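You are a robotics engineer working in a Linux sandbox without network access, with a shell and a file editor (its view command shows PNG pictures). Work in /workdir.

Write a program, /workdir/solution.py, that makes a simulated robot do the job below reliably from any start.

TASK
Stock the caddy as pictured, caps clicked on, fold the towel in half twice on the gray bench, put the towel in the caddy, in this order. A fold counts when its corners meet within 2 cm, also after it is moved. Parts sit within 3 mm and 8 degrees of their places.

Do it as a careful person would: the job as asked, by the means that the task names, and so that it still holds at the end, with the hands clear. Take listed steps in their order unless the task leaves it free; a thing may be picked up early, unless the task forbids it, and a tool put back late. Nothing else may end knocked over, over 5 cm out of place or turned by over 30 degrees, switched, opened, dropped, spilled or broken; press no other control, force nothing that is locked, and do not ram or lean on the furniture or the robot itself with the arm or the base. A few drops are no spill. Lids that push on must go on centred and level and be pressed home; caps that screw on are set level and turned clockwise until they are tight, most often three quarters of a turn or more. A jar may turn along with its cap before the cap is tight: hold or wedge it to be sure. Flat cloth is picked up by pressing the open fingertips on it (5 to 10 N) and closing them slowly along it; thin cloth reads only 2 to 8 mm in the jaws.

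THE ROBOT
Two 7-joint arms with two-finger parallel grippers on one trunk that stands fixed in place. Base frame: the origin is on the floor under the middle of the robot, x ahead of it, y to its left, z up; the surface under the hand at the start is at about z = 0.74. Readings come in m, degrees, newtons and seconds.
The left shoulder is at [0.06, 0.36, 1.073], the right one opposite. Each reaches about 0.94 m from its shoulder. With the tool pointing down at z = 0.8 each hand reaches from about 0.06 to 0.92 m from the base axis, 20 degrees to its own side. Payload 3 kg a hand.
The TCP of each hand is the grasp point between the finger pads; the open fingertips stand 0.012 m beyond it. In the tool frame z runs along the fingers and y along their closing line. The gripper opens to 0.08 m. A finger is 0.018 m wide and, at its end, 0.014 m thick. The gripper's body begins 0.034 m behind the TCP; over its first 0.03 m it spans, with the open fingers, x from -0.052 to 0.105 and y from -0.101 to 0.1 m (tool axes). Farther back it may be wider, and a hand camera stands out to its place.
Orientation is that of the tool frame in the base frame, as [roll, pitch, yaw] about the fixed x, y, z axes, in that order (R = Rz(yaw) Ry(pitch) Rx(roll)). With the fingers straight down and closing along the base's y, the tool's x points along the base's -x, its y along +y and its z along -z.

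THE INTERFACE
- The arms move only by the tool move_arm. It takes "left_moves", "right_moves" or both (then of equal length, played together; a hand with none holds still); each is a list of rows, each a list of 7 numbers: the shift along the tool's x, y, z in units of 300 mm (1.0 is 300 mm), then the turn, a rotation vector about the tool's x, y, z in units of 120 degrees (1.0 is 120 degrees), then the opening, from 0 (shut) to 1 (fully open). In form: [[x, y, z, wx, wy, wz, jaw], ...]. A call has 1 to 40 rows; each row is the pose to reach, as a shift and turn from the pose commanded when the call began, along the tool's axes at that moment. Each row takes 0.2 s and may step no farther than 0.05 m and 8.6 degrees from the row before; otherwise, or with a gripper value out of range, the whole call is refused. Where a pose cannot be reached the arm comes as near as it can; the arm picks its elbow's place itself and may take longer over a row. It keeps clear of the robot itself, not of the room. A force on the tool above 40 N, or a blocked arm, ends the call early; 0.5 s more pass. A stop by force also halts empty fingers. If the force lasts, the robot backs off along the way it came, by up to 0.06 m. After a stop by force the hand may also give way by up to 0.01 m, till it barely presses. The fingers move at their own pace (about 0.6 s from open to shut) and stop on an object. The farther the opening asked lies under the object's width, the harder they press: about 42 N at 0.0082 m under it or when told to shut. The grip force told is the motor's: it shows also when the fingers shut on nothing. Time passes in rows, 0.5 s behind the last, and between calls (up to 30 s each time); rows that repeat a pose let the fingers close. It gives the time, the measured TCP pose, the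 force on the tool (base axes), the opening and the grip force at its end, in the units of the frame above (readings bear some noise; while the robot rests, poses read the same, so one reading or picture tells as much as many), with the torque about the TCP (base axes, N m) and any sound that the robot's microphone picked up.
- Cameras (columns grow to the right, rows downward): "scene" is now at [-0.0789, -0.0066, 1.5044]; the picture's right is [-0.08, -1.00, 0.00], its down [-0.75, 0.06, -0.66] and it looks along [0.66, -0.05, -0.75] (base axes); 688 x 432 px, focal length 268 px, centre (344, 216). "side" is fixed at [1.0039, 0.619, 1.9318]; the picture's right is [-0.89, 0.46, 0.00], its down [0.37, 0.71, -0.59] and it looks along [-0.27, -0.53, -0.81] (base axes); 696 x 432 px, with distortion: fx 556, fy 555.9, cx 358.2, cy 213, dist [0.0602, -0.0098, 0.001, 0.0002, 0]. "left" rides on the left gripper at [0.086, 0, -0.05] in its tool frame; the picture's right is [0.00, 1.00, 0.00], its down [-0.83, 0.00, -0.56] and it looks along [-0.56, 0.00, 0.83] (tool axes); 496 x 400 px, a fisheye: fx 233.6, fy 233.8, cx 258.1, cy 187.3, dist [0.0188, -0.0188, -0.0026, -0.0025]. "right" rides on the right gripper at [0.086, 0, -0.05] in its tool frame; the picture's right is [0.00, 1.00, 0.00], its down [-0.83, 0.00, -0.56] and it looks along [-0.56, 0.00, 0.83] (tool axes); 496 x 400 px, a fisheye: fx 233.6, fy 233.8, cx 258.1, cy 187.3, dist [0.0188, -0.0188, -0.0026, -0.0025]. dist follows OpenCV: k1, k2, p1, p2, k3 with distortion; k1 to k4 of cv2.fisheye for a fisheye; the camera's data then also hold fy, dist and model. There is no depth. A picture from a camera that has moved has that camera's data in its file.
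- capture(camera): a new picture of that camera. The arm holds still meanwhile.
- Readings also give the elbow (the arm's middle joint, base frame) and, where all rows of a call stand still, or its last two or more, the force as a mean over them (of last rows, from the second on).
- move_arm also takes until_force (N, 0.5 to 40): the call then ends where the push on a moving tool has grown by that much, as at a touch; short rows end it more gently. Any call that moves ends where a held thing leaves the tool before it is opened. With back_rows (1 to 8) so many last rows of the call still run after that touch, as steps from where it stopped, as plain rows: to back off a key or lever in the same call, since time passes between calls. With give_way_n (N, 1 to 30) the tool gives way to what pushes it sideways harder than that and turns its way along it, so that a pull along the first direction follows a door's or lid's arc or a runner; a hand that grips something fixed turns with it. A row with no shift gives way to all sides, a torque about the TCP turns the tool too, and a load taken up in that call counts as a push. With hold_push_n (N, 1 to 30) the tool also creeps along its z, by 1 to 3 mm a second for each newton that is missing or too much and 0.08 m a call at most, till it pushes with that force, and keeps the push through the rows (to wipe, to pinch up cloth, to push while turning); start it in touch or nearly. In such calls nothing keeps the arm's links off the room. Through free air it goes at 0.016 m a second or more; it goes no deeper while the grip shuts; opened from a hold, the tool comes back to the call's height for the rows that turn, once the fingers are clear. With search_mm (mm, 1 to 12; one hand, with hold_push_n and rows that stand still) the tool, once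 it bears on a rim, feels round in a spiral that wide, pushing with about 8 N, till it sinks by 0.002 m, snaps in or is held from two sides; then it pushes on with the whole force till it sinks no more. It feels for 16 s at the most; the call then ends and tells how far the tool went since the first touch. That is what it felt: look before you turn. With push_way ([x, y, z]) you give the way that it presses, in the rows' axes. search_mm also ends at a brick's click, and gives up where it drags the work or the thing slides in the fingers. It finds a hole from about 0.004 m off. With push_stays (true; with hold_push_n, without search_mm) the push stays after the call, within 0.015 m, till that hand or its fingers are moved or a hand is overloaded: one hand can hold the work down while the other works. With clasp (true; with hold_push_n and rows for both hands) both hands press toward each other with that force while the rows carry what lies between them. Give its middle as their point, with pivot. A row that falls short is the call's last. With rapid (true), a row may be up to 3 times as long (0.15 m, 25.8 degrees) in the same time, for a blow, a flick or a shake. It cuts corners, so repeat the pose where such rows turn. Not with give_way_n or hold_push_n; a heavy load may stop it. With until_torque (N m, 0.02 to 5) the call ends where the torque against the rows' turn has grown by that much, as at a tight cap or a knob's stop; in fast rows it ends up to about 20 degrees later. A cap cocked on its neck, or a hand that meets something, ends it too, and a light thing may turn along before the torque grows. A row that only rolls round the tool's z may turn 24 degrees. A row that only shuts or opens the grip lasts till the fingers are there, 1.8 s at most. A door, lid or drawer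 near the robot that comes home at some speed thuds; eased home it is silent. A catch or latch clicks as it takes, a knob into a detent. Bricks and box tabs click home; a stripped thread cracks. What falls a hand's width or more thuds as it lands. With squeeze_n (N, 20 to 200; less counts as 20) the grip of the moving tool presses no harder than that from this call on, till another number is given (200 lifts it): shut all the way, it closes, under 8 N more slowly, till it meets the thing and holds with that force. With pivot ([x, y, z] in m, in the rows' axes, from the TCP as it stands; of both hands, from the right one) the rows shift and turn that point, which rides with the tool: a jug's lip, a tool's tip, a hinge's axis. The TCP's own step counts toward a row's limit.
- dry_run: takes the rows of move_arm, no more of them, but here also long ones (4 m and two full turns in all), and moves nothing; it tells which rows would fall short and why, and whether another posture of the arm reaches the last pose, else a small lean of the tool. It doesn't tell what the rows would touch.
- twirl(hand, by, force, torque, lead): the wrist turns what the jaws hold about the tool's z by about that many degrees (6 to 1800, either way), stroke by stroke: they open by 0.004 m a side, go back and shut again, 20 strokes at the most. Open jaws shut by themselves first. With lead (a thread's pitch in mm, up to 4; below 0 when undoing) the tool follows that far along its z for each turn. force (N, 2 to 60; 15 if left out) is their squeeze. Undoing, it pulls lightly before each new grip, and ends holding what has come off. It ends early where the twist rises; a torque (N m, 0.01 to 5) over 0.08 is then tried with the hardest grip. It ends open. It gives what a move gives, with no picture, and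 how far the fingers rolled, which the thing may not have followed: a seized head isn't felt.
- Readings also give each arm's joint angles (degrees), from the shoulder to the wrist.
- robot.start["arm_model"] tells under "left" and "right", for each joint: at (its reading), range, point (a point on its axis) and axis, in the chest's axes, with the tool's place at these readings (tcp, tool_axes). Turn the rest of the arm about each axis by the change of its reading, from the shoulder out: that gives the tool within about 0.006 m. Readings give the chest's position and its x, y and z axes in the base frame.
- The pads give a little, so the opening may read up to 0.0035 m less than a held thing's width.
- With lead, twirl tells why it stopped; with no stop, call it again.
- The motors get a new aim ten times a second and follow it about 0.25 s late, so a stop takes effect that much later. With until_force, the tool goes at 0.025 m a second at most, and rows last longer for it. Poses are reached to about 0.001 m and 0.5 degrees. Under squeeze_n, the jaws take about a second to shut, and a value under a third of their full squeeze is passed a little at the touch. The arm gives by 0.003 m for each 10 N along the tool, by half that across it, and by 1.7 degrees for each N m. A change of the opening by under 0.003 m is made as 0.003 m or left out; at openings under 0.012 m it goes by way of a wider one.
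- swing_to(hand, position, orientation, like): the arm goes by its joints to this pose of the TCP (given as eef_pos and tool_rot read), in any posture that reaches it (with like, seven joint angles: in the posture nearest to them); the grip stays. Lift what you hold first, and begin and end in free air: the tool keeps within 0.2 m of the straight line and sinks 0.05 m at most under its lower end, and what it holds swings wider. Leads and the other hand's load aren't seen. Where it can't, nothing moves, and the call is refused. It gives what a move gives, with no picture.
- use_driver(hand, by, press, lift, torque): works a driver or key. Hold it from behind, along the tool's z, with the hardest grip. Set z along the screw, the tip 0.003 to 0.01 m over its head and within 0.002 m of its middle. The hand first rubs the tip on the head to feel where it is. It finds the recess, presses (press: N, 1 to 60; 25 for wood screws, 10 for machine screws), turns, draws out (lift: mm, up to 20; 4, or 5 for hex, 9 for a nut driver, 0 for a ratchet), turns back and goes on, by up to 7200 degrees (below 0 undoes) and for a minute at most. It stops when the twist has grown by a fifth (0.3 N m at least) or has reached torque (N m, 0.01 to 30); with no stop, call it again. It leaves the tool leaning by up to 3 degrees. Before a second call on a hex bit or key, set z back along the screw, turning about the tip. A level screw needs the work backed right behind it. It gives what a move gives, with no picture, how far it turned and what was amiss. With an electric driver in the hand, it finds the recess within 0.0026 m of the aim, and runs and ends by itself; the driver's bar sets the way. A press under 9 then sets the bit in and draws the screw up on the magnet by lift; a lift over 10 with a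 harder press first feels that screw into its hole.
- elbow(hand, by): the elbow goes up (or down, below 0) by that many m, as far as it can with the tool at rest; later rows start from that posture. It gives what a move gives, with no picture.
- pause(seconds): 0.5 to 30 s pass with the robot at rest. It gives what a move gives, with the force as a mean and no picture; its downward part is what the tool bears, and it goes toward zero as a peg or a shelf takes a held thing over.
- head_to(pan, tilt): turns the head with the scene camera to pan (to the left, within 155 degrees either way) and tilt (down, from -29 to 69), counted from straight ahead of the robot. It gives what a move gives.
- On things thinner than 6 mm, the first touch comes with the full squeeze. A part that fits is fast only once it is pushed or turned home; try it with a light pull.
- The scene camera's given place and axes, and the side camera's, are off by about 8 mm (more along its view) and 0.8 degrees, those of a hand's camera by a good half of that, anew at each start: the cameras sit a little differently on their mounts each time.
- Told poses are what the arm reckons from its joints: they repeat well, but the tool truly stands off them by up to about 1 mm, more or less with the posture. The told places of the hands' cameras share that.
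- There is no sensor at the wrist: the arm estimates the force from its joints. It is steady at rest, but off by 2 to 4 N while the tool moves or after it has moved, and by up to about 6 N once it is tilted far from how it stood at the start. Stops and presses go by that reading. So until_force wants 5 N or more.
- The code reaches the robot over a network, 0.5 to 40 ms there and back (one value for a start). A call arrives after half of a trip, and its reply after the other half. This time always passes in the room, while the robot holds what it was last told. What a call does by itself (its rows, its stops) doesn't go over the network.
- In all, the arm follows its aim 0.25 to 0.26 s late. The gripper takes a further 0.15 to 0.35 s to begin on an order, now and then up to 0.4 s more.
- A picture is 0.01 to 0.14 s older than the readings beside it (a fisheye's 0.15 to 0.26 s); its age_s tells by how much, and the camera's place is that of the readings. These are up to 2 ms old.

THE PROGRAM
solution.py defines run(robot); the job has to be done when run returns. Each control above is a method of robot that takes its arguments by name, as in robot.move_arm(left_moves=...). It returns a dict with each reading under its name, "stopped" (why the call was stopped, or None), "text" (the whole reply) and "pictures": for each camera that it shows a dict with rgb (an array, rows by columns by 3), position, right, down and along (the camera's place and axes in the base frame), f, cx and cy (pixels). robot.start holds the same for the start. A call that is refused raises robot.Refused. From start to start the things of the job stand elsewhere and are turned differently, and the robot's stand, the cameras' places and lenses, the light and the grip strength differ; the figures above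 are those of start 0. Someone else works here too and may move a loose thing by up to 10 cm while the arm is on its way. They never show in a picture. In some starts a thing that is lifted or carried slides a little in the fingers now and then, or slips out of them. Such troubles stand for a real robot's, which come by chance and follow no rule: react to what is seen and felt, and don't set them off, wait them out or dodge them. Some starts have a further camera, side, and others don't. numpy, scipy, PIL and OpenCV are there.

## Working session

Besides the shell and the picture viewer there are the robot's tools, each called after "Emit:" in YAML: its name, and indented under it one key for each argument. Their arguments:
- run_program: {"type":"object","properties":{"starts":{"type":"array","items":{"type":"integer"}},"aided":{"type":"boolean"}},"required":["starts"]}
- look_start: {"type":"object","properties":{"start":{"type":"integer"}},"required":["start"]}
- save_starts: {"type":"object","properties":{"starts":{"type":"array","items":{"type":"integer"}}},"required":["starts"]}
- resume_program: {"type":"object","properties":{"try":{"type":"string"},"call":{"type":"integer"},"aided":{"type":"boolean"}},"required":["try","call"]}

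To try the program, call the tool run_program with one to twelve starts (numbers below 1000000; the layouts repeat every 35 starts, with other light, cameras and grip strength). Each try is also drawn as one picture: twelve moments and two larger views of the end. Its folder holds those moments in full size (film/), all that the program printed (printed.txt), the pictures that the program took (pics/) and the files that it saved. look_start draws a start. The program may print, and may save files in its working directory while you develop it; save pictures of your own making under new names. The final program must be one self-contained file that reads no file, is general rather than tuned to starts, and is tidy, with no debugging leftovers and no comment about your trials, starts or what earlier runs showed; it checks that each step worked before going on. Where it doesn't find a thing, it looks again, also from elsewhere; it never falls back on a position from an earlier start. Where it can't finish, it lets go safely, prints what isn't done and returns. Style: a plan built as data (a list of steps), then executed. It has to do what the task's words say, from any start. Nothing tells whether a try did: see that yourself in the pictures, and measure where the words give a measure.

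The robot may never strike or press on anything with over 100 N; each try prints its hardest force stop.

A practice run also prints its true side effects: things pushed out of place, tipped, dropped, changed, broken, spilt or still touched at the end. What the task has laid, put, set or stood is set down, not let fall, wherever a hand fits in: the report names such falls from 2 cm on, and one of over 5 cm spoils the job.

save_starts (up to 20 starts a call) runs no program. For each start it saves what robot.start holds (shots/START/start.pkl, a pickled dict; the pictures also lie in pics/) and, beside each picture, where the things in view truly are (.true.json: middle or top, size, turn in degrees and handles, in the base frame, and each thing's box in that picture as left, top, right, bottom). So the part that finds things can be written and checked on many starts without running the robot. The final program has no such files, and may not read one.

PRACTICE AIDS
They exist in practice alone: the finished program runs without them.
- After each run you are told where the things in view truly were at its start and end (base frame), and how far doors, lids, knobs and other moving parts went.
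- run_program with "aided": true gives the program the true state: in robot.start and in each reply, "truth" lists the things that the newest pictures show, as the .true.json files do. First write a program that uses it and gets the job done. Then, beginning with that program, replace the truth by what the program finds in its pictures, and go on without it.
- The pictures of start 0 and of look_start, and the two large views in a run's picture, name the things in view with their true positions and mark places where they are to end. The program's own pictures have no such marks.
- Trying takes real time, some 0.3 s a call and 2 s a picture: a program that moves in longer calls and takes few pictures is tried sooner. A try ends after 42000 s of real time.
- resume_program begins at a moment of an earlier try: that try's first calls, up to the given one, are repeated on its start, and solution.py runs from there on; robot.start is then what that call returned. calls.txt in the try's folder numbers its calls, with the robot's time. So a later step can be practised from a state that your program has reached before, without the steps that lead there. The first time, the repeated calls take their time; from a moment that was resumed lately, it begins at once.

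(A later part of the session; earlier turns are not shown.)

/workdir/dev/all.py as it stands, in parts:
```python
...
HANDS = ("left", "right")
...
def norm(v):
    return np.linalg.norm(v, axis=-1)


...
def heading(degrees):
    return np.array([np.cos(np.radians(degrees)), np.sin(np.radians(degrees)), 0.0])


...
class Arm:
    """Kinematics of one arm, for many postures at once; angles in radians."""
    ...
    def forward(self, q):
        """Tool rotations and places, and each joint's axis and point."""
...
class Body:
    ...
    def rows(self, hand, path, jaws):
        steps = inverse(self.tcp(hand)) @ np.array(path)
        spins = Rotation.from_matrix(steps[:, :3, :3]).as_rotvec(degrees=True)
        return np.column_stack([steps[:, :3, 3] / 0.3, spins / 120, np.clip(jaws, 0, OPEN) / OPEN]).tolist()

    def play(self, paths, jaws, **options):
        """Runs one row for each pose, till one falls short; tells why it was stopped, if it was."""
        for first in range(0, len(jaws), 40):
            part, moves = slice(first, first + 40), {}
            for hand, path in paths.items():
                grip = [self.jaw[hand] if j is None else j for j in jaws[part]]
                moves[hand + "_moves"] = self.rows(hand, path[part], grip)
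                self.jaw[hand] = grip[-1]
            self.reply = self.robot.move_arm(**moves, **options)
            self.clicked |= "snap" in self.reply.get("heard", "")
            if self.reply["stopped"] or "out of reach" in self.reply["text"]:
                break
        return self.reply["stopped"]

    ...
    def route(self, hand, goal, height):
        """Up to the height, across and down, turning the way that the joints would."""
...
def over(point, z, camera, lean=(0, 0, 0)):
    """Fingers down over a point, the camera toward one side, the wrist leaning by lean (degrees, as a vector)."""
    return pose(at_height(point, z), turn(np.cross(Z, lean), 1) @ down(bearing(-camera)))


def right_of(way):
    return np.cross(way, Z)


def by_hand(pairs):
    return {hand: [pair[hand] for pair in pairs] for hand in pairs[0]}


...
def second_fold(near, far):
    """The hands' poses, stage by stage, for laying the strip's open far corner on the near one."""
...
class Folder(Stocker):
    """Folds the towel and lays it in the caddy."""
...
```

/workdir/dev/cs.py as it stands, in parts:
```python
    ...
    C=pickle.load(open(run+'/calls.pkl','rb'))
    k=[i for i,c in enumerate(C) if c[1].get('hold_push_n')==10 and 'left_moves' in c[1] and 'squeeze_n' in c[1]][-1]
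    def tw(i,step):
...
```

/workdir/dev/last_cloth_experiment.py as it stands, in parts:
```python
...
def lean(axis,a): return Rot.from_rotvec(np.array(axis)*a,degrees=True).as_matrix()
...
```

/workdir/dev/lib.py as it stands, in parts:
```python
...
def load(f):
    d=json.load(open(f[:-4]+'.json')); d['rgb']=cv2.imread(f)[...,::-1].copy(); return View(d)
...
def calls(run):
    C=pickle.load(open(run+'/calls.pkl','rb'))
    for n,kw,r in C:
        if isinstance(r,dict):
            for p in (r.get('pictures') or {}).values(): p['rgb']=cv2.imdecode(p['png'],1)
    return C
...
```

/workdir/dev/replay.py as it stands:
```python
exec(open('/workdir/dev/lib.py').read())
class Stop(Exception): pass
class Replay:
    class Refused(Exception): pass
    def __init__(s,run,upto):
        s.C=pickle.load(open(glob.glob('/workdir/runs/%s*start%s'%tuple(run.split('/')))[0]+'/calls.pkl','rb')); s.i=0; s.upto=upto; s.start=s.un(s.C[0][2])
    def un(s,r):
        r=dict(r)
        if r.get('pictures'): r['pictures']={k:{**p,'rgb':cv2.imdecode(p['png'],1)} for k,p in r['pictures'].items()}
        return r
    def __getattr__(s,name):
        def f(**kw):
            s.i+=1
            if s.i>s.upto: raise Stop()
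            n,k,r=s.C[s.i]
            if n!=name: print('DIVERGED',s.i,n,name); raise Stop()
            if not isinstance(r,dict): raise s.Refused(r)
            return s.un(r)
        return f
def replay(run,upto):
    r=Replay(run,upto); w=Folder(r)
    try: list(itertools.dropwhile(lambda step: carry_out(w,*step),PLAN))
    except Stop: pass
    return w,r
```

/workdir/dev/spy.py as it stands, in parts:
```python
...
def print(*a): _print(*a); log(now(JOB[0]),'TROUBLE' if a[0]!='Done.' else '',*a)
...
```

```bash
cd /workdir && python - <<'E'
exec(open('/workdir/dev/replay.py').read())
import glob
np.set_printoptions(precision=3,suppress=True,linewidth=200)
C=pickle.load(open('runs/068_start1128/calls.pkl','rb'))
arm=Arm(C[0][2],'left')
print(np.degrees(arm.low),np.degrees(arm.high))
for i in (61,62,67,69,70,73):
    r=C[i][2]; q=np.radians(r['left_joint angles']); P=arm.forward(q[None])[3][0]
    print(i,r['left_joint angles'],r['left_elbow'],'wrist',P[4],P[6], r['text'][:0])
print(C[70][2]['text'])
print(C[69][1])
print(arm.points)
E
ls runs/068_start1128/film
```

```text
[-164.  -99. -164.    6. -164.  -33. -209.] [164.  99. 164. 174. 164. 179. 119.]
61 [30.5, 23.5, -14.4, 142.6, 98.0, 6.2, -99.7] [0.242, 0.2769, 1.3309] wrist [0.421 0.258 0.982] [0.464 0.334 0.875] 
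62 [114.5, 98.7, -79.2, 167.2, 153.7, 87.5, -208.5] [0.0051, 0.0438, 1.0099] wrist [0.301 0.302 1.033] [0.425 0.332 0.979] 
67 [91.2, 98.7, -105.0, 151.1, 104.6, 122.7, -208.8] [0.133, 0.0429, 1.0462] wrist [0.388 0.321 1.157] [0.459 0.335 1.039] 
69 [83.4, -60.7, -118.0, 150.6, -122.3, -25.6, -161.2] [0.0991, 0.6611, 1.194] wrist [0.349 0.492 0.943] [0.387 0.37  0.996] 
70 [90.2, -80.0, -136.6, 139.1, -132.5, -22.2, -171.7] [0.1181, 0.681, 1.0689] wrist [0.333 0.488 0.803] [0.384 0.372 0.86 ] 
73 [84.8, -67.2, -124.0, 148.3, -127.7, -23.0, -163.1] [0.0999, 0.6739, 1.153] wrist [0.343 0.493 0.903] [0.383 0.372 0.956] 
time: 122.6
left_eef_pos: [0.4326, 0.2885, 0.834]
left_tool_rot: [-179.6, -75.1, -60.4]
left_force: [1.8, 0.3, 0.9]
left_wrist_torque: [-0.43, -0.01, -0.17]
left_gripper_width: 0.0
left_gripper_force: 15.0
left_joint angles: [90.2, -80.0, -136.6, 139.1, -132.5, -22.2, -171.7]
left_elbow: [0.1181, 0.681, 1.0689]
right_eef_pos: [0.3799, -0.4995, 1.0501]
right_tool_rot: [-180.0, 0.0, -120.0]
right_force: [-0.3, 2.0, 1.7]
right_wrist_torque: [-0.15, 0.1, 0.1]
right_gripper_width: 0.0799
right_gripper_force: 0.1
right_joint angles: [-21.9, -34.7, -1.6, 155.0, -1.1, 59.6, -82.6]
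right_elbow: [-0.045, -0.3199, 1.3801]
left joints allow a turn about the tool's z of: [70.0, -310.0]
the left forearm leant on something, up to 181 N
chest position: [-0.0001, 0.0001, 1.073]
chest axes: [[1.0, 0.0, 0.0001], [0.0, 1.0, -0.0001], [-0.0001, 0.0001, 1.0]]
head pan, tilt: [-12.1, 55.1]
stops so far: 1
stopped in row 7 (left hand): the arm was blocked; the commanded pose is now the measured one
{'hand': 'left', 'position': [0.43599186192205147, 0.28672098105045357, 0.97], 'like': [55.35748375478917, -97.68322878175204, -117.35193763521809, 166.8302918427802, -74.47263537382405, 23.12156535815087, -225.7746095113601], 'orientation': [180.0, -75.0, -60.00000000000002]}
[[0.06  0.36  1.073]
 [0.06  0.36  1.073]
 [0.129 0.338 1.381]
 [0.203 0.307 1.362]
 [0.556 0.161 1.269]
 [0.556 0.161 1.269]
 [0.637 0.127 1.162]]
00_0s.png
01_31s.png
02_95s.png
03_143s.png
04_244s.png
05_343s.png
06_531s.png
07_696s.png
08_714s.png
09_774s.png
10_831s.png
11_891s.png
```

```bash
cd /workdir && grep -h -c "" /dev/null; grep -l "leant" runs/*/log.txt | tr '\n' ' '; echo; grep -H "leant" runs/0[4-6]*/log.txt | cut -c1-200; echo; grep -H "REFUSED\|fell short\|fall short" runs/0[56]*/log.txt | cut -c1-160 | tail -30; ls runs | wc -l; du -sh runs; df -h /workdir | tail -1
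```

```text
0
runs/016_start125/log.txt runs/016_start90/log.txt runs/059_start33/log.txt runs/068_start1128/log.txt 
runs/059_start33/log.txt:  #82 t138 move_arm the left wrist leant on something, up to 23 N | stopped in row 28 (left hand): the arm was blocked
runs/059_start33/log.txt:  #85 t142 move_arm the left wrist leant on something, up to 23 N | stopped in row 9 (left hand): the arm was blocked
runs/059_start33/log.txt:  #88 t146 move_arm the left wrist leant on something, up to 20 N | stopped in row 9 (left hand): the arm was blocked (hand on something outside)
runs/059_start33/log.txt:  #91 t150 move_arm the left wrist leant on something, up to 23 N | stopped in row 9 (left hand): the arm was blocked
runs/068_start1128/log.txt:  #70 t123 move_arm the left forearm leant on something, up to 181 N | stopped in row 7 (left hand): the arm was blocked

runs/050_start18/log.txt:  #287 REFUSED swing_to it found no way there; nothing moved
runs/050_start18/log.txt:  #336 REFUSED swing_to it found no way there; nothing moved
runs/051_start18/log.txt:  #340 REFUSED move_arm row 1 steps farther than a row can; nothing moved
runs/051_start18/log.txt:  #358 REFUSED move_arm row 1 steps farther than a row can; nothing moved
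runs/051_start18/log.txt:  #376 REFUSED move_arm row 1 steps farther than a row can; nothing moved
runs/051_start29/log.txt:  #266 REFUSED swing_to it found no way there; nothing moved
runs/051_start29/log.txt:  #271 REFUSED swing_to it found no way there; nothing moved
runs/051_start29/log.txt:  #276 REFUSED swing_to it found no way there; nothing moved
runs/051_start32/log.txt:  #271 REFUSED move_arm row 1 steps farther than a row can; nothing moved
runs/051_start8/log.txt:  #335 REFUSED move_arm row 1 steps farther than a row can; nothing moved
runs/051_start8/log.txt:  #368 REFUSED move_arm row 1 steps farther than a row can; nothing moved
runs/052_start29/log.txt:0.6 -0.01 30 1.0 ['stopped', 'text', 'right hand would fall short', 'truth', 'pictures'] right hand would fall short: row 6 (row 6: the
runs/052_start29/log.txt:0.63 -0.05 20 1.0 ['stopped', 'text', 'right hand would fall short', 'truth', 'pictures'] right hand would fall short: row 6 (row 6: th
runs/054_start1/log.txt:#307 t567 TROUBLE fold it in half again: the hands fall short
runs/054_start8/log.txt:#328 t597 TROUBLE fold it in half again: the hands fall short
runs/055_start1/log.txt:#333 t600 TROUBLE fold it in half again: the hands fall short
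runs/055_start18/log.txt:  #296 REFUSED swing_to it found no way there; nothing moved
runs/055_start21/log.txt:  #186 REFUSED swing_to it found no way there; nothing moved
runs/055_start22/log.txt:#335 t572 TROUBLE fold it in half again: the hands fall short
runs/055_start32/log.txt:#167 t291 TROUBLE cap the cleaner bottle: the right hand fell short
runs/055_start8/log.txt:#370 t669 TROUBLE fold it in half again: the hands fall short
runs/056_start22/log.txt:R 22 right hand would fall short: row 11, 12, 13, 14, 16 (row 11: the arm would meet the robot's body; short by 0.029 m and 1.0 degrees
runs/059_start12/log.txt:  #60 REFUSED swing_to it found no way there; nothing moved
runs/059_start13/log.txt:  #386 REFUSED swing_to it found no way there; nothing moved
runs/059_start22/log.txt:  #278 REFUSED swing_to it found no way there; nothing moved
runs/062_start1093/log.txt:#441 t692 TROUBLE fold it in half again: the hands fall short
runs/062_start1098/log.txt:#370 t680 TROUBLE slide it next to the caddy: the right hand fell short
runs/062_start1107/log.txt:#419 t600 TROUBLE fold it in half again: the hands fall short
runs/068_start1128/log.txt:  #64 REFUSED swing_to it found no way there; nothing moved
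runs/068_start1142/log.txt:#372 t485 TROUBLE fold it in half again: the hands fall short
294
8.8G	runs
/dev/vda        252G   12G   70G  14% /
```

```bash
cd /workdir && cat > /tmp/t2.py <<'E'
exec(open('/workdir/dev/replay.py').read())
import glob
np.set_printoptions(precision=3,suppress=True,linewidth=200)
for run in sorted(glob.glob('runs/06[0128]_*')):
    try: C=pickle.load(open(run+'/calls.pkl','rb'))
    except Exception as e: continue
    arms={h:Arm(C[0][2],h) for h in HANDS}; out=[]
    for h in HANDS:
        R=[(i,c[2]) for i,c in enumerate(C) if isinstance(c[2],dict) and h+'_joint angles' in c[2] and c[0]!='capture']
        q=np.radians([r[h+'_joint angles'] for i,r in R]); rot,pos,ax,P=arms[h].forward(q)
        k=P[:,4,2].argmin(); lean=np.degrees(np.arccos(-rot[:,2,2]))
        d=norm((pos-0.2*rot[:,:,2]-arms[h].base)[:,:2]); m=(lean>35)&(pos[:,2]<0.9)
        out.append('%s wz %.3f #%d lean %d j6 %d | elbow z %.2f | dmin %.2f'%(h[0],P[k,4,2],R[k][0],lean[k],np.degrees(q[k,5]),P[:,3,2].min(), d[m].min() if m.any() else 9))
    print(run[5:],' || '.join(out))
E
python /tmp/t2.py
```

```text
/tmp/t2.py:11: RuntimeWarning: invalid value encountered in arccos
  k=P[:,4,2].argmin(); lean=np.degrees(np.arccos(-rot[:,2,2]))
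Traceback (most recent call last):
  File "/tmp/t2.py", line 13, in <module>
    out.append('%s wz %.3f #%d lean %d j6 %d | elbow z %.2f | dmin %.2f'%(h[0],P[k,4,2],R[k][0],lean[k],np.degrees(q[k,5]),P[:,3,2].min(), d[m].min() if m.any() else 9))
               ~~~~~~~~~~~~~~~~~~~~~~~~~~~~~~~~~~~~~~~~~~~~~~~~~~~~~~~~~^~~~~~~~~~~~~~~~~~~~~~~~~~~~~~~~~~~~~~~~~~~~~~~~~~~~~~~~~~~~~~~~~~~~~~~~~~~~~~~~~~~~~~~~~~~~~~~~
ValueError: cannot convert float NaN to integer
```

```bash
cd /workdir && sed -i 's/np.arccos(-rot\[:,2,2\])/np.arccos(np.clip(-rot[:,2,2],-1,1))/' /tmp/t2.py && python /tmp/t2.py
```

```text
060_start10 l wz 0.937 #279 lean 20 j6 -4 | elbow z 1.12 | dmin 0.59 || r wz 0.959 #318 lean 0 j6 18 | elbow z 1.15 | dmin 9.00
060_start11 l wz 0.938 #282 lean 20 j6 -6 | elbow z 1.11 | dmin 0.50 || r wz 0.929 #39 lean 49 j6 32 | elbow z 1.09 | dmin 0.47
060_start14 l wz 0.927 #154 lean 25 j6 -14 | elbow z 1.16 | dmin 0.70 || r wz 0.960 #365 lean 0 j6 18 | elbow z 1.09 | dmin 9.00
060_start15 l wz 0.936 #205 lean 19 j6 16 | elbow z 1.12 | dmin 0.62 || r wz 0.960 #327 lean 0 j6 23 | elbow z 1.10 | dmin 9.00
060_start16 l wz 0.905 #226 lean 74 j6 101 | elbow z 1.11 | dmin 0.30 || r wz 0.959 #375 lean 0 j6 13 | elbow z 1.15 | dmin 9.00
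060_start17 l wz 0.936 #350 lean 20 j6 -9 | elbow z 1.15 | dmin 0.69 || r wz 0.939 #237 lean 14 j6 31 | elbow z 1.10 | dmin 9.00
060_start2 l wz 0.934 #311 lean 18 j6 11 | elbow z 1.22 | dmin 9.00 || r wz 0.959 #355 lean 0 j6 17 | elbow z 1.17 | dmin 9.00
060_start20 l wz 0.936 #319 lean 20 j6 -10 | elbow z 1.15 | dmin 9.00 || r wz 0.959 #359 lean 0 j6 19 | elbow z 1.07 | dmin 9.00
060_start4 l wz 0.936 #226 lean 18 j6 27 | elbow z 1.12 | dmin 9.00 || r wz 0.959 #271 lean 0 j6 18 | elbow z 1.10 | dmin 9.00
060_start5 l wz 0.904 #92 lean 75 j6 79 | elbow z 1.11 | dmin 0.47 || r wz 0.952 #187 lean 39 j6 -11 | elbow z 1.18 | dmin 0.45
060_start6 l wz 0.910 #76 lean 74 j6 81 | elbow z 1.12 | dmin 0.70 || r wz 0.959 #382 lean 0 j6 14 | elbow z 1.17 | dmin 9.00
060_start9 l wz 0.918 #152 lean 70 j6 76 | elbow z 1.10 | dmin 0.63 || r wz 0.897 #306 lean 45 j6 -16 | elbow z 1.16 | dmin 0.52
061_start1051 l wz 0.917 #76 lean 70 j6 81 | elbow z 1.12 | dmin 0.71 || r wz 0.916 #213 lean 44 j6 -10 | elbow z 1.16 | dmin 0.40
061_start1057 l wz 0.927 #45 lean 74 j6 87 | elbow z 1.11 | dmin 0.63 || r wz 0.916 #87 lean 39 j6 -7 | elbow z 1.08 | dmin 0.50
061_start1068 l wz 0.928 #46 lean 70 j6 85 | elbow z 1.14 | dmin 0.46 || r wz 0.946 #290 lean 9 j6 34 | elbow z 1.16 | dmin 9.00
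061_start1069 l wz 0.932 #173 lean 64 j6 70 | elbow z 1.11 | dmin 0.69 || r wz 0.955 #251 lean 50 j6 27 | elbow z 1.19 | dmin 0.48
061_start1071 l wz 0.933 #212 lean 69 j6 107 | elbow z 1.17 | dmin 0.64 || r wz 0.959 #391 lean 0 j6 14 | elbow z 1.14 | dmin 9.00
061_start1076 l wz 0.931 #273 lean 18 j6 21 | elbow z 1.13 | dmin 9.00 || r wz 0.943 #200 lean 39 j6 -14 | elbow z 1.17 | dmin 0.47
061_start1077 l wz 0.906 #270 lean 75 j6 92 | elbow z 1.09 | dmin 0.35 || r wz 0.960 #415 lean 0 j6 17 | elbow z 1.12 | dmin 9.00
061_start1079 l wz 0.918 #96 lean 44 j6 -14 | elbow z 1.14 | dmin 0.51 || r wz 0.959 #387 lean 0 j6 30 | elbow z 1.09 | dmin 9.00
061_start1080 l wz 0.936 #361 lean 20 j6 -13 | elbow z 1.20 | dmin 9.00 || r wz 0.929 #79 lean 75 j6 56 | elbow z 1.07 | dmin 0.59
061_start1081 l wz 0.929 #79 lean 65 j6 78 | elbow z 1.12 | dmin 0.73 || r wz 0.951 #149 lean 9 j6 38 | elbow z 1.13 | dmin 9.00
061_start1082 l wz 0.934 #310 lean 18 j6 16 | elbow z 1.19 | dmin 0.42 || r wz 0.945 #77 lean 65 j6 57 | elbow z 1.16 | dmin 0.56
061_start1083 l wz 0.935 #344 lean 20 j6 -14 | elbow z 1.23 | dmin 9.00 || r wz 0.941 #62 lean 16 j6 38 | elbow z 1.11 | dmin 0.45
062_start1085 l wz 0.910 #59 lean 25 j6 -3 | elbow z 1.14 | dmin 0.68 || r wz 0.959 #354 lean 0 j6 29 | elbow z 1.09 | dmin 9.00
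062_start1086 l wz 0.917 #80 lean 70 j6 76 | elbow z 1.14 | dmin 0.70 || r wz 0.945 #194 lean 33 j6 -2 | elbow z 1.15 | dmin 0.40
062_start1087 l wz 0.933 #264 lean 18 j6 11 | elbow z 1.19 | dmin 9.00 || r wz 0.959 #307 lean 0 j6 18 | elbow z 1.17 | dmin 9.00
062_start1088 l wz 1.103 #60 lean 0 j6 46 | elbow z 1.15 | dmin 9.00 || r wz 1.102 #49 lean 0 j6 38 | elbow z 1.32 | dmin 9.00
062_start1093 l wz 0.924 #66 lean 75 j6 95 | elbow z 1.17 | dmin 0.44 || r wz 0.960 #501 lean 0 j6 7 | elbow z 1.11 | dmin 9.00
062_start1098 l wz 0.935 #333 lean 18 j6 0 | elbow z 1.28 | dmin 9.00 || r wz 0.921 #240 lean 77 j6 74 | elbow z 1.08 | dmin 0.41
062_start1107 l wz 0.931 #412 lean 18 j6 18 | elbow z 1.16 | dmin 9.00 || r wz 0.933 #241 lean 24 j6 2 | elbow z 1.16 | dmin 0.47
062_start1110 l wz 0.932 #272 lean 18 j6 19 | elbow z 1.15 | dmin 9.00 || r wz 0.959 #346 lean 0 j6 18 | elbow z 1.16 | dmin 0.43
062_start1114 l wz 0.931 #236 lean 19 j6 11 | elbow z 1.17 | dmin 0.51 || r wz 0.960 #313 lean 0 j6 29 | elbow z 1.09 | dmin 9.00
062_start1115 l wz 0.936 #324 lean 20 j6 -15 | elbow z 1.28 | dmin 9.00 || r wz 0.934 #72 lean 19 j6 24 | elbow z 1.08 | dmin 0.57
062_start1118 l wz 0.923 #92 lean 44 j6 -11 | elbow z 1.14 | dmin 0.49 || r wz 0.944 #63 lean 15 j6 39 | elbow z 1.11 | dmin 9.00
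062_start1119 l wz 0.933 #449 lean 18 j6 18 | elbow z 1.14 | dmin 0.45 || r wz 0.925 #130 lean 50 j6 33 | elbow z 1.08 | dmin 0.58
068_start1088 l wz 0.933 #413 lean 18 j6 28 | elbow z 1.10 | dmin 9.00 || r wz 0.927 #89 lean 50 j6 -10 | elbow z 1.13 | dmin 0.56
068_start1120 l wz 0.912 #58 lean 25 j6 -3 | elbow z 1.11 | dmin 0.61 || r wz 0.956 #102 lean 44 j6 66 | elbow z 1.09 | dmin 0.57
068_start1121 l wz 0.920 #79 lean 70 j6 80 | elbow z 1.14 | dmin 0.70 || r wz 0.930 #170 lean 39 j6 -9 | elbow z 1.19 | dmin 0.40
068_start1128 l wz 0.803 #70 lean 75 j6 -22 | elbow z 1.01 | dmin 0.29 || r wz 0.960 #487 lean 0 j6 9 | elbow z 1.19 | dmin 9.00
068_start1133 l wz 0.941 #340 lean 20 j6 -22 | elbow z 1.22 | dmin 9.00 || r wz 0.923 #230 lean 76 j6 76 | elbow z 1.13 | dmin 0.41
068_start1142 l wz 0.927 #367 lean 18 j6 16 | elbow z 1.16 | dmin 9.00 || r wz 0.955 #133 lean 65 j6 90 | elbow z 1.22 | dmin 0.62
068_start1145 l wz 0.934 #265 lean 18 j6 24 | elbow z 1.13 | dmin 9.00 || r wz 0.959 #314 lean 0 j6 19 | elbow z 1.15 | dmin 0.43
068_start1146 l wz 0.935 #287 lean 20 j6 -7 | elbow z 1.11 | dmin 9.00 || r wz 0.948 #132 lean 49 j6 71 | elbow z 1.19 | dmin 0.47
068_start1149 l wz 0.926 #281 lean 70 j6 86 | elbow z 1.11 | dmin 0.51 || r wz 0.959 #425 lean 0 j6 31 | elbow z 1.07 | dmin 9.00
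068_start1150 l wz 0.936 #366 lean 18 j6 -2 | elbow z 1.28 | dmin 9.00 || r wz 0.933 #127 lean 19 j6 23 | elbow z 1.07 | dmin 0.57
068_start1153 l wz 0.935 #93 lean 39 j6 -11 | elbow z 1.13 | dmin 0.47 || r wz 0.943 #62 lean 15 j6 38 | elbow z 1.11 | dmin 9.00
068_start1154 l wz 0.933 #372 lean 18 j6 28 | elbow z 1.10 | dmin 9.00 || r wz 0.919 #93 lean 40 j6 -13 | elbow z 1.08 | dmin 0.58
```

```bash
cd /workdir && cat > dev/jt.py <<'E'
exec(open('/workdir/dev/replay.py').read())
import glob,sys
np.set_printoptions(precision=3,suppress=True,linewidth=220)
run=glob.glob('/workdir/runs/%s*start%s'%tuple(sys.argv[1].split('/')))[0]
C=pickle.load(open(run+'/calls.pkl','rb')); arms={h:Arm(C[0][2],h) for h in HANDS}
for i in range(int(sys.argv[2]),int(sys.argv[3])+1):
    n,kw,r=C[i]
    if not isinstance(r,dict) or 'left_elbow' not in r or n in('capture','pause'): continue
    s='%d %s n%d'%(i,n[:5],len(kw.get('left_moves',kw.get('right_moves',[]))))
    for h in HANDS:
        q=np.radians(r[h+'_joint angles']); P=arms[h].forward(q[None])[3][0]
        s+=' |%s tcp%s q%s el%s wr%s'%(h[0],np.array(r[h+'_eef_pos']),np.round(r[h+'_joint angles']).astype(int),np.array(r[h+'_elbow']).round(2),P[4].round(2))
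    print(s.replace('  ',' '),(r.get('stopped') or '')[:50], 'OOR' if 'out of reach' in r['text'] else '')
E
python dev/jt.py 068/1142 360 374; echo; python dev/jt.py 068/1133 312 335; echo; python dev/jt.py 068/1150 340 368
```

```text
360 move_ n14 |l tcp[0.383 0.499 1.051] q[-33 -35 10 155  6 60 -89] el[-0.03 0.29 1.38] wr[0.3 0.46 1.26] |r tcp[ 0.378 -0.501 1.049] q[-36 -35 12 155  8 60 -90] el[-0.03 -0.28 1.38] wr[ 0.3 -0.46 1.26]  
361 move_ n20 |l tcp[ 0.532 -0.083 0.899] q[ 12 28 30 117 -8 23 -21] el[0.26 0.28 1.32] wr[0.45 0.04 1.07] |r tcp[ 0.621 -0.258 0.899] q[-15 21 26 120 -14 45 -94] el[ 0.24 -0.37 1.34] wr[ 0.55 -0.28 1.11]  
364 move_ n7 |l tcp[ 0.58 -0.116 0.77 ] q[ 21 51 21 99 -14 19 -20] el[0.32 0.23 1.21] wr[0.5 0.  0.94] |r tcp[ 0.628 -0.2  0.771] q[ -5 39 20 114 -24 34 -83] el[ 0.32 -0.35 1.27] wr[ 0.56 -0.24 0.98]  
365 move_ n14 |l tcp[ 0.581 -0.116 0.756] q[ 22 53 21 98 -14 18 -20] el[0.33 0.22 1.2 ] wr[0.5 0.  0.93] |r tcp[ 0.628 -0.201 0.771] q[ -5 39 20 114 -24 34 -83] el[ 0.32 -0.35 1.27] wr[ 0.56 -0.24 0.98] stopped in row 10 (left hand): the force on the to 
366 move_ n15 |l tcp[ 0.58 -0.116 0.756] q[ 22 52 21 98 -14 18 -20] el[0.33 0.22 1.2 ] wr[0.5 0.  0.93] |r tcp[ 0.628 -0.201 0.755] q[ -5 41 20 113 -25 33 -83] el[ 0.33 -0.35 1.26] wr[ 0.56 -0.24 0.97] stopped in row 11 (right hand): the force on the t 
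367 move_ n15 |l tcp[ 0.558 -0.131 0.755] q[ 24 52 20 100 -14 16 -17] el[0.32 0.21 1.21] wr[ 0.48 -0.01 0.93] |r tcp[ 0.605 -0.211 0.754] q[ -6 38 19 118 -26 30 -82] el[ 0.32 -0.36 1.27] wr[ 0.54 -0.26 0.97]  
368 move_ n17 |l tcp[ 0.426 -0.191 0.843] q[ 48 33  7 115 -21 14  7] el[0.21 0.17 1.29] wr[ 0.36 -0.06 1.01] |r tcp[ 0.468 -0.278 0.844] q[-24  6 33 156 -8 13 -98] el[ 0.17 -0.36 1.38] wr[ 0.37 -0.31 1.04]  OOR
369 move_ n2 |l tcp[ 0.425 -0.192 0.844] q[ 48 33  7 115 -21 14  7] el[0.21 0.17 1.29] wr[ 0.36 -0.06 1.01] |r tcp[ 0.458 -0.282 0.846] q[ -26  4  35 159  -4  12 -102] el[ 0.16 -0.36 1.38] wr[ 0.35 -0.31 1.04]  OOR
372 move_ n9 |l tcp[ 0.422 -0.194 0.844] q[ 49 33  7 115 -21 14  8] el[0.21 0.17 1.29] wr[ 0.36 -0.06 1.01] |r tcp[ 0.448 -0.287 0.844] q[-78 25 76 156 -61 24 -62] el[ 0.17 -0.49 1.35] wr[ 0.38 -0.37 1.04]  OOR
373 move_ n7 |l tcp[ 0.423 -0.193 0.78 ] q[ 52 41  3 112 -23  8 10] el[0.22 0.15 1.26] wr[ 0.36 -0.06 0.95] |r tcp[ 0.448 -0.286 0.78 ] q[-57 33 52 150 -81 22 -47] el[ 0.23 -0.5  1.31] wr[ 0.4 -0.38 0.98]  
374 move_ n4 |l tcp[ 0.422 -0.194 0.781] q[ 52 41  3 112 -23  9 10] el[0.22 0.15 1.26] wr[ 0.36 -0.06 0.95] |r tcp[ 0.449 -0.286 0.78 ] q[-57 33 52 150 -81 22 -47] el[ 0.23 -0.5  1.31] wr[ 0.4 -0.38 0.98]  

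313 move_ n17 |l tcp[0.383 0.501 1.05 ] q[-35 -35 11 154  7 60 -90] el[-0.02 0.28 1.38] wr[0.31 0.46 1.26] |r tcp[ 0.379 -0.5  1.052] q[-17 -35 -7 155 -5 60 -80] el[-0.05 -0.34 1.38] wr[ 0.3 -0.47 1.26]  
314 move_ n17 |l tcp[0.577 0.057 0.9 ] q[ -2 24 30 120 11 36 -77] el[0.25 0.33 1.33] wr[0.51 0.15 1.09] |r tcp[ 0.568 -0.14  0.9 ] q[ 8 17 16 124 -4 42 -60] el[ 0.22 -0.32 1.35] wr[ 0.5 -0.18 1.11]  
317 move_ n7 |l tcp[0.603 0.008 0.782] q[ 7 44 24 108  3 28 -72] el[0.33 0.29 1.25] wr[0.54 0.1 0.98] |r tcp[ 0.602 -0.096 0.782] q[ 13 37 12 112 -10 34 -53] el[ 0.3 -0.28 1.28] wr[ 0.54 -0.14 0.99] stopped in row 7 (left hand): the arm was blocked  
318 move_ n7 |l tcp[0.602 0.008 0.931] q[ 3 27 29 109  7 42 -71] el[0.27 0.31 1.32] wr[0.54 0.11 1.12] |r tcp[ 0.601 -0.095 0.784] q[ 13 37 12 112 -10 34 -53] el[ 0.3 -0.28 1.28] wr[ 0.54 -0.14 0.99]  
319 move_ n7 |l tcp[0.602 0.007 0.931] q[ 3 27 30 109  7 42 -71] el[0.27 0.31 1.32] wr[0.54 0.11 1.12] |r tcp[ 0.601 -0.095 0.93 ] q[ 4 22 22 113 -8 50 -54] el[ 0.24 -0.31 1.34] wr[ 0.54 -0.14 1.14]  
320 move_ n17 |l tcp[0.38 0.5  1.051] q[-24 -35  1 155  0 60 -84] el[-0.04 0.31 1.38] wr[0.3 0.46 1.26] |r tcp[ 0.601 -0.095 0.93 ] q[ 4 22 22 113 -8 50 -54] el[ 0.24 -0.31 1.34] wr[ 0.54 -0.14 1.14]  
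321 move_ n11 |l tcp[0.38 0.5  1.051] q[-24 -35  1 155  0 60 -84] el[-0.04 0.31 1.38] wr[0.3 0.46 1.26] |r tcp[0.477 0.007 0.962] q[ 23 22 21 104 -8 78  2] el[ 0.23 -0.26 1.34] wr[0.48 0.  1.19]  
324 move_ n16 |l tcp[0.38 0.5  1.051] q[-24 -35  1 155  0 60 -84] el[-0.04 0.31 1.38] wr[0.3 0.46 1.26] |r tcp[0.421 0.008 0.961] q[ 22  6 30 130 -32 52 -62] el[ 0.14 -0.28 1.38] wr[ 0.34 -0.02 1.17]  
327 move_ n17 |l tcp[0.38 0.5  1.051] q[-24 -35  1 155  0 60 -84] el[-0.04 0.31 1.38] wr[0.3 0.46 1.26] |r tcp[ 0.38 -0.501 1.05 ] q[ -8 -36 -16 155 -10 60 -75] el[-0.06 -0.37 1.38] wr[ 0.29 -0.48 1.26]  
328 swing n0 |l tcp[0.38 0.5  1.051] q[-24 -35  1 155  0 60 -84] el[-0.04 0.31 1.38] wr[0.3 0.46 1.26] |r tcp[ 0.38 -0.5  1.05] q[-23 -35 -1 155 -1 60 -83] el[-0.04 -0.32 1.38] wr[ 0.3 -0.47 1.26]  
329 move_ n1 |l tcp[0.38 0.5  1.051] q[-24 -35  1 155  0 60 -84] el[-0.04 0.31 1.38] wr[0.3 0.46 1.26] |r tcp[ 0.381 -0.5  1.05 ] q[-22 -35 -1 155 -1 60 -83] el[-0.04 -0.32 1.38] wr[ 0.3 -0.47 1.26]  
330 move_ n17 |l tcp[0.575 0.057 0.899] q[ 8 22 20 120 18 37 -82] el[0.24 0.3 1.34] wr[0.51 0.14 1.1 ] |r tcp[ 0.567 -0.14  0.901] q[ 3 17 21 124 -7 43 -58] el[ 0.22 -0.32 1.35] wr[ 0.5 -0.18 1.11]  
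333 move_ n7 |l tcp[0.602 0.004 0.77 ] q[ 10 45 22 106  6 27 -74] el[0.33 0.28 1.24] wr[0.54 0.1 0.96] |r tcp[ 0.601 -0.092 0.77 ] q[ 10 40 16 111 -15 34 -50] el[ 0.31 -0.29 1.27] wr[ 0.54 -0.14 0.98]  
334 move_ n14 |l tcp[0.601 0.004 0.756] q[ 11 47 21 106  6 26 -75] el[0.33 0.28 1.23] wr[0.53 0.1 0.95] |r tcp[ 0.601 -0.092 0.77 ] q[ 10 40 16 111 -15 34 -50] el[ 0.31 -0.29 1.27] wr[ 0.54 -0.15 0.98] stopped in row 9 (left hand): the force on the too 
335 move_ n15 |l tcp[0.601 0.004 0.756] q[ 11 47 21 106  6 26 -75] el[0.33 0.28 1.23] wr[0.53 0.1 0.95] |r tcp[ 0.602 -0.092 0.754] q[ 10 42 16 110 -17 33 -49] el[ 0.32 -0.29 1.26] wr[ 0.54 -0.15 0.96] stopped in row 11 (right hand): the force on the t 

340 swing n0 |l tcp[0.38 0.5 1.05] q[-22 -35 -1 155 -1 60 -83] el[-0.04 0.32 1.38] wr[0.3 0.47 1.26] |r tcp[ 0.38 -0.5  1.05] q[-23 -35 -1 155  0 60 -83] el[-0.04 -0.32 1.38] wr[ 0.3 -0.46 1.26]  
341 move_ n1 |l tcp[0.38 0.5 1.05] q[-22 -35 -1 155 -1 60 -83] el[-0.04 0.32 1.38] wr[0.3 0.47 1.26] |r tcp[ 0.38 -0.5  1.05] q[-23 -35 -1 155  0 60 -83] el[-0.04 -0.32 1.38] wr[ 0.3 -0.46 1.26]  
342 move_ n17 |l tcp[0.496 0.128 0.898] q[ 12  5 17 146 32 16 -57] el[0.16 0.31 1.38] wr[0.38 0.18 1.08] |r tcp[ 0.616 -0.029 0.9 ] q[ 12 32 22 101 -14 53 -85] el[ 0.28 -0.28 1.3 ] wr[ 0.56 -0.08 1.11]  
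345 move_ n7 |l tcp[0.549 0.108 0.786] q[ 4 31 22 134 16  4 -48] el[0.28 0.31 1.3 ] wr[0.43 0.17 0.97] |r tcp[0.616 0.026 0.785] q[ 19 48 18 92 -19 46 -79] el[ 0.32 -0.24 1.23] wr[ 0.56 -0.03 1. ] stopped in row 7 (left hand): the arm was blocked  
346 move_ n7 |l tcp[0.549 0.107 0.886] q[ 1 15 26 137 18 16 -46] el[0.21 0.32 1.36] wr[0.43 0.18 1.07] |r tcp[0.616 0.026 0.787] q[ 19 48 18 92 -19 46 -79] el[ 0.32 -0.24 1.23] wr[ 0.56 -0.03 1. ]  OOR
347 move_ n3 |l tcp[0.549 0.107 0.885] q[ 1 15 26 137 18 16 -46] el[0.22 0.32 1.36] wr[0.43 0.18 1.07] |r tcp[0.616 0.026 0.787] q[ 19 48 18 92 -19 46 -79] el[ 0.32 -0.24 1.23] wr[ 0.56 -0.03 1. ]  OOR
348 move_ n3 |l tcp[0.549 0.107 0.885] q[ 1 15 26 137 18 16 -46] el[0.22 0.32 1.36] wr[0.43 0.18 1.07] |r tcp[0.616 0.026 0.787] q[ 19 48 18 92 -19 46 -79] el[ 0.32 -0.24 1.23] wr[ 0.56 -0.03 1. ]  OOR
349 move_ n7 |l tcp[0.549 0.107 0.885] q[ 1 15 26 137 18 16 -46] el[0.22 0.32 1.36] wr[0.43 0.18 1.07] |r tcp[0.616 0.026 0.93 ] q[ 16 34 23 93 -15 59 -82] el[ 0.28 -0.26 1.29] wr[ 0.56 -0.03 1.14]  
350 move_ n14 |l tcp[0.381 0.5  1.051] q[-21 -35 -2 155 -2 60 -82] el[-0.04 0.32 1.38] wr[0.3 0.47 1.26] |r tcp[0.616 0.026 0.93 ] q[ 16 34 23 93 -15 59 -82] el[ 0.28 -0.26 1.29] wr[ 0.56 -0.03 1.14]  
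351 move_ n14 |l tcp[0.381 0.5  1.051] q[-22 -35 -1 155 -1 60 -83] el[-0.04 0.32 1.38] wr[0.3 0.46 1.26] |r tcp[0.479 0.017 0.962] q[ 30 23 13 102 -6 78  1] el[ 0.22 -0.24 1.33] wr[0.48 0.01 1.19]  
354 move_ n16 |l tcp[0.381 0.5  1.051] q[-22 -35 -1 155 -1 60 -83] el[-0.04 0.32 1.38] wr[0.3 0.47 1.26] |r tcp[0.423 0.017 0.961] q[ 30  7 22 128 -31 53 -62] el[ 0.14 -0.28 1.38] wr[ 0.34 -0.01 1.17]  
357 move_ n17 |l tcp[0.381 0.5  1.051] q[-22 -35 -1 155 -1 60 -83] el[-0.04 0.32 1.38] wr[0.3 0.46 1.26] |r tcp[ 0.381 -0.501 1.048] q[ -3 -36 -20 155 -13 61 -73] el[-0.07 -0.38 1.37] wr[ 0.3 -0.48 1.26]  
358 swing n0 |l tcp[0.381 0.5  1.051] q[-22 -35 -1 155 -1 60 -83] el[-0.04 0.32 1.38] wr[0.3 0.47 1.26] |r tcp[ 0.38 -0.5  1.05] q[-22 -35 -1 155 -1 60 -83] el[-0.04 -0.32 1.38] wr[ 0.3 -0.47 1.26]  
359 move_ n1 |l tcp[0.381 0.5  1.051] q[-22 -35 -1 155 -1 60 -83] el[-0.04 0.32 1.38] wr[0.3 0.47 1.26] |r tcp[ 0.38 -0.5  1.05] q[-22 -35 -1 155 -1 60 -82] el[-0.04 -0.32 1.38] wr[ 0.3 -0.47 1.26]  
360 move_ n17 |l tcp[0.497 0.127 0.9 ] q[ 12  5 17 146 33 17 -56] el[0.16 0.31 1.38] wr[0.38 0.18 1.09] |r tcp[ 0.616 -0.028 0.901] q[ 12 32 21 102 -14 52 -86] el[ 0.28 -0.28 1.3 ] wr[ 0.56 -0.08 1.11]  
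363 move_ n7 |l tcp[0.55 0.103 0.77 ] q[ 5 34 22 132 14  2 -47] el[0.3 0.31 1.29] wr[0.44 0.17 0.95] |r tcp[0.612 0.029 0.771] q[ 20 50 18 92 -20 44 -79] el[ 0.33 -0.24 1.22] wr[ 0.56 -0.03 0.98]  
364 move_ n15 |l tcp[0.55 0.103 0.757] q[ 5 36 21 132 13  0 -47] el[0.31 0.31 1.28] wr[0.44 0.17 0.94] |r tcp[0.613 0.029 0.77 ] q[ 20 50 18 92 -20 44 -79] el[ 0.33 -0.24 1.22] wr[ 0.56 -0.03 0.98] stopped in row 9 (left hand): the force on the too 
365 move_ n15 |l tcp[0.55 0.103 0.757] q[ 5 36 21 132 13  0 -47] el[0.31 0.31 1.28] wr[0.44 0.17 0.94] |r tcp[0.613 0.029 0.754] q[ 19 52 18 91 -22 43 -78] el[ 0.33 -0.24 1.21] wr[ 0.56 -0.03 0.96] stopped in row 12 (right hand): the force on the t 
366 move_ n15 |l tcp[0.53 0.086 0.756] q[ 8 36 21 134 14 -2 -45] el[0.3 0.3 1.29] wr[0.42 0.16 0.94] |r tcp[0.591 0.015 0.753] q[ 18 48 19 98 -22 40 -77] el[ 0.33 -0.25 1.23] wr[ 0.54 -0.05 0.96]  
367 move_ n17 |l tcp[ 0.392 -0.014 0.841] q[ 70 17 -18 148 12 -3 -13] el[0.14 0.21 1.35] wr[0.28 0.08 1.01] |r tcp[ 0.452 -0.087 0.84 ] q[ 7 14 25 145 -20 17 -76] el[ 0.2 -0.31 1.36] wr[ 0.38 -0.17 1.04]  
```

```bash
cd /workdir && cat dev/mk2.sh; grep -n "def resumed" -A42 dev/spy.py; sed -n 355,378p runs/068_start1142/calls.txt; python - <<'E'
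import pickle
C=pickle.load(open('/workdir/runs/068_start1142/calls.pkl','rb'))
import collections
print(collections.Counter(c[2]['text'][:150] if isinstance(c[2],dict) else c[2] for c in C if c[0]=='dry_run').most_common(12))
E
```

```text
#!/bin/bash
# builds solution.py from src + dev harness + stdin (def trial(robot))
cd /workdir; cat src/*.py dev/spy.py > solution.py; cat >> solution.py
cat >> solution.py <<'F'
def run(robot):
    spy=Spy(robot); SPY.append(spy); t=time.process_time()
    try: trial(spy)
    except Exception: log(traceback.format_exc()[-900:])
    log('R',start_no(),*REC); log('END calls',len(spy.calls),'cpu %.0f'%(time.process_time()-t)); spy.save()
F
python -c "import ast;ast.parse(open('/workdir/solution.py').read())"
119:def resumed(r,no,first):
120-    w=Folder(r); S=w.scene; S.middle=np.array([*LAY[no%35],BENCH]); S.towel.place=pose(S.middle+.001*Z,UPRIGHT)
121-    S.caddy.place=pose(S.middle+(-.018,-.33,.012),UPRIGHT)
122-    for t,b in zip(S.goods,(None,None,S.goods[0],S.goods[1],None,None)):
123-        t.place=w.seat_of(t,b); t.seat=inverse(S.caddy.place)@t.place
124-    for h in HANDS: w.body.rise(h,.93)
125-    w.survey(); k=[s[0] for s in PLAN].index(first)
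126-    undone=list(itertools.dropwhile(lambda step:carry_out(w,*step),PLAN[k:])); print('Not done' if undone else 'Done.')
355 452.5 s pause
356 452.5 s capture
357 456.1 s move_arm
358 457.1 s pause
359 457.1 s capture
360 457.2 s capture
361 460.6 s move_arm
362 465.5 s move_arm
363 466.5 s pause
364 466.5 s capture
365 468.5 s move_arm
366 468.5 s capture
367 470.9 s move_arm
368 473.6 s move_arm
369 477.3 s move_arm
370 477.3 s capture
371 480.9 s move_arm
372 481.7 s move_arm
373 482.7 s pause
374 482.7 s capture
375 482.7 s capture
376 485.1 s move_arm
377 487.0 s move_arm
378 489.9 s move_arm
[("right hand would fall short: row 17, 18, 19 (row 17: the arm would meet the robot's body; short by 0.02 m and 0.0 degrees; another posture of the arm ", 6), ('left hand would fall short: row 18 (row 18: the arm would meet the other arm; short by 0.052 m and 0.0 degrees; another posture of the arm reaches the', 4), ("right hand would fall short: row 17, 18, 19 (row 17: the arm would meet the robot's body; short by 0.018 m and 0.0 degrees; another posture of the arm", 4), ('right hand would fall short: row 19 (row 19: joint 5, 6 at its end (1 is at the shoulder); short by 0.078 m and 0.0 degrees; another posture of the ar', 4), ('right hand would fall short: row 19 (row 19: joint 5, 6 at its end (1 is at the shoulder); short by 0.073 m and 0.0 degrees; another posture of the ar', 4), ('right hand would fall short: row 19 (row 19: joint 5, 6 at its end (1 is at the shoulder); short by 0.085 m and 0.0 degrees; another posture of the ar', 4), ('left hand would fall short: row 18 (row 18: the arm would meet the other arm; short by 0.032 m and 0.0 degrees; another posture of the arm reaches the', 2), ('left hand would fall short: row 11, 12 (row 11: the arm would meet the other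 arm; short by 0.013 m and 0.0 degrees; another posture of the arm reaches', 2), ('left hand would fall short: row 11, 12, 13, 14 (row 11: the arm would meet the other arm; short by 0.021 m and 1.0 degrees; another posture of the arm', 2), ('left hand would fall short: row 11, 12, 13, 14, 15 (row 11: the arm would meet the other arm; short by 0.015 m and 0.0 degrees; another posture of the', 2), ('right hand would fall short: row 18 (row 18: the arm would meet the other arm; short by 0.066 m and 0.0 degrees; another posture of the arm reaches th', 2), ('right hand would fall short: row 19 (row 19: joint 5, 6 at its end (1 is at the shoulder); short by 0.077 m and 0.0 degrees; another posture of the ar', 2)]
```

```bash
cd /workdir && bash dev/mk2.sh <<'E'
def trial(r):
    import re
    w=Folder(r); b=w.body; G=globals()
    far=np.array([.656,-.2135,.744]); along=heading(25); near=far-.3485*along
    for rl,ll in (0,18),(4,18),(8,18),(0,24),(4,22),(8,24):
        for sq in 0,.005,.01,.015:
            def across(edge, z, along, lean=0, apart=0.0, left_higher=0.0):
                out = right_of(along); apart-=sq
                return {"right": over(edge - (0.024 - apart) * out, z, out, lean * along+rl*out),
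                        "left": over(edge - (0.121 + apart) * out - 0.0075 * along, z + left_higher, -out, lean * along - ll * out)}
            G['across_strip']=across
            st=second_fold(near,far)
            P=by_hand(st['hover']+st['descend']+st['carry']+st['open'][-1:]+st['sweep'][-1:]+st['leave'])
            paths={h:b.route(h,p[0],.95)[1:]+p[1:] for h,p in P.items()}
            t=r.dry_run(**{h+'_moves':b.rows(h,p,[.06]*len(p)) for h,p in paths.items()})['text']
            print(rl,ll,sq,re.sub(r'; another posture[^)]*','',t).replace('\n',' | ').replace('hand would fall short','')[:230])
E
```

```text
(no output)
```

Emit:
resume_program:
  try: "068_start1142"
  call: 361
  aided: true

```text
start 1142: the program ran to its end; ended at 461 s after 24 calls; force stops 0; side effects: none; picture: runs/069_start1142/film.png
truly, at the start (base frame, m): polish bottle middle [0.315, 0.101, 0.795], turned 27.0 degrees; cleaner bottle middle [0.509, 0.025, 0.795], turned -60.0 degrees; red buffing block middle [0.319, -0.018, 0.782], turned -61.0 degrees; blue buffing block middle [0.407, -0.075, 0.753], turned 34.0 degrees; black bottle cap middle [0.431, -0.032, 0.748], turned -163.0 degrees; black bottle cap middle [0.453, 0.016, 0.76], turned -100.0 degrees; towel middle [0.467, -0.27, 0.741], its own corners [[0.295, -0.09, 0.741], [0.292, -0.433, 0.741], [0.633, -0.443, 0.741], [0.634, -0.099, 0.741]], 100% lying open; gray bench top [0.647, -0.27, 0.74], turned 90.0 degrees; caddy top [0.481, -0.6, 0.746], turned -90.0 degrees; care goods board middle [0.393, 0.058, 0.746], turned -84.0 degrees; caddy middle [0.452, -0.6, 0.752], turned -90.0 degrees; towel tub middle [0.669, 0.213, 0.77], turned -99.0 degrees; care kit leaflet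 middle [0.841, -0.276, 0.873], turned -82.0 degrees
truly, at the end (base frame, m): polish bottle middle [0.329, -0.513, 0.789], turned -90.0 degrees; cleaner bottle middle [0.329, -0.571, 0.789], turned -90.0 degrees; red buffing block middle [0.33, -0.629, 0.776], turned -90.0 degrees; blue buffing block middle [0.329, -0.687, 0.776], turned 90.0 degrees; black bottle cap middle [0.329, -0.571, 0.83], turned 69.0 degrees; black bottle cap middle [0.329, -0.513, 0.83], turned 166.0 degrees; towel middle [0.462, -0.216, 0.742], its own corners [[0.659, -0.214, 0.741], [0.347, -0.357, 0.741], [0.339, -0.361, 0.742], [0.65, -0.216, 0.743]], 54% lying open; gray bench top [0.647, -0.27, 0.74], turned 90.0 degrees; caddy top [0.481, -0.6, 0.746], turned -90.0 degrees; caddy middle [0.452, -0.6, 0.752], turned -90.0 degrees
6, 27, 28 (row 26: the arm would meet the robot's body; short by 0.038 m and 0.0 degrees)
4 18 0.01 left : row 22 (row 22: the arm would meet the other arm; short by 0.009 m and 0.0 degrees) | right : row 26, 27, 28 (row 26: the arm would meet the robot's body; short by 0.038 m and 0.0 degrees)
4 18 0.015 right : row 26, 27, 28 (row 26: the arm would meet the robot's body; short by 0.037 m and 0.0 degrees)
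8 18 0 right : row 25, 26, 27, 28 (row 25: the arm would meet the robot's body; short by 0.01 m and 0.0 degrees)
8 18 0.005 right : row 25, 26, 27, 28 (row 25: the arm would meet the robot's body; short by 0.01 m and 0.0 degrees)
8 18 0.01 right : row 25, 26, 27, 28 (row 25: the arm would meet the robot's body; short by 0.011 m and 0.0 degrees)
8 18 0.015 right : row 25, 26, 27, 28 (row 25: the arm would meet the robot's body; short by 0.01 m and 0.0 degrees)
0 24 0 right : row 27 (row 27: the arm would meet the other arm; short by 0.044 m and 0.0 degrees)
0 24 0.005 right : row 27 (row 27: the arm would meet the other arm; short by 0.066 m and 0.0 degrees)
0 24 0.01 left : row 17 (row 17: the arm would meet the other arm; short by 0.014 m and 0.0 degrees) | right : row 26, 27 (row 26: the arm would meet the robot's body; short by 0.005 m and 0.0 degrees)
0 24 0.015 left : row 16, 17, 18 (row 16: the arm would meet the other arm; short by 0.004 m and 0.0 degrees) | right : row 26, 27, 28 (row 26: the arm would meet the robot's body; short by 0.01 m and 0.0 degrees)
4 22 0 right : row 26, 27, 28 (row 26: the arm would meet the robot's body; short by 0.038 m and 0.0 degrees)
4 22 0.005 right : row 26, 27, 28 (row 26: the arm would meet the robot's body; short by 0.038 m and 0.0 degrees)
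4 22 0.01 left : row 22 (row 22: the arm would meet the other arm; short by 0.009 m and 0.0 degrees) | right : row 26, 27, 28 (row 26: the arm would meet the robot's body; short by 0.038 m and 0.0 degrees)
4 22 0.015 right : row 26, 27, 28 (row 26: the arm would meet the robot's body; short by 0.037 m and 0.0 degrees)
8 24 0 right : row 25, 26, 27, 28 (row 25: the arm would meet the robot's body; short by 0.01 m and 0.0 degrees)
8 24 0.005 right : row 25, 26, 27, 28 (row 25: the arm would meet the robot's body; short by 0.01 m and 0.0 degrees)
8 24 0.01 right : row 25, 26, 27, 28 (row 25: the arm would meet the robot's body; short by 0.011 m and 0.0 degrees)
8 24 0.015 right : row 25, 26, 27, 28 (row 25: the arm would meet the robot's body; short by 0.01 m and 0.0 degrees)
```

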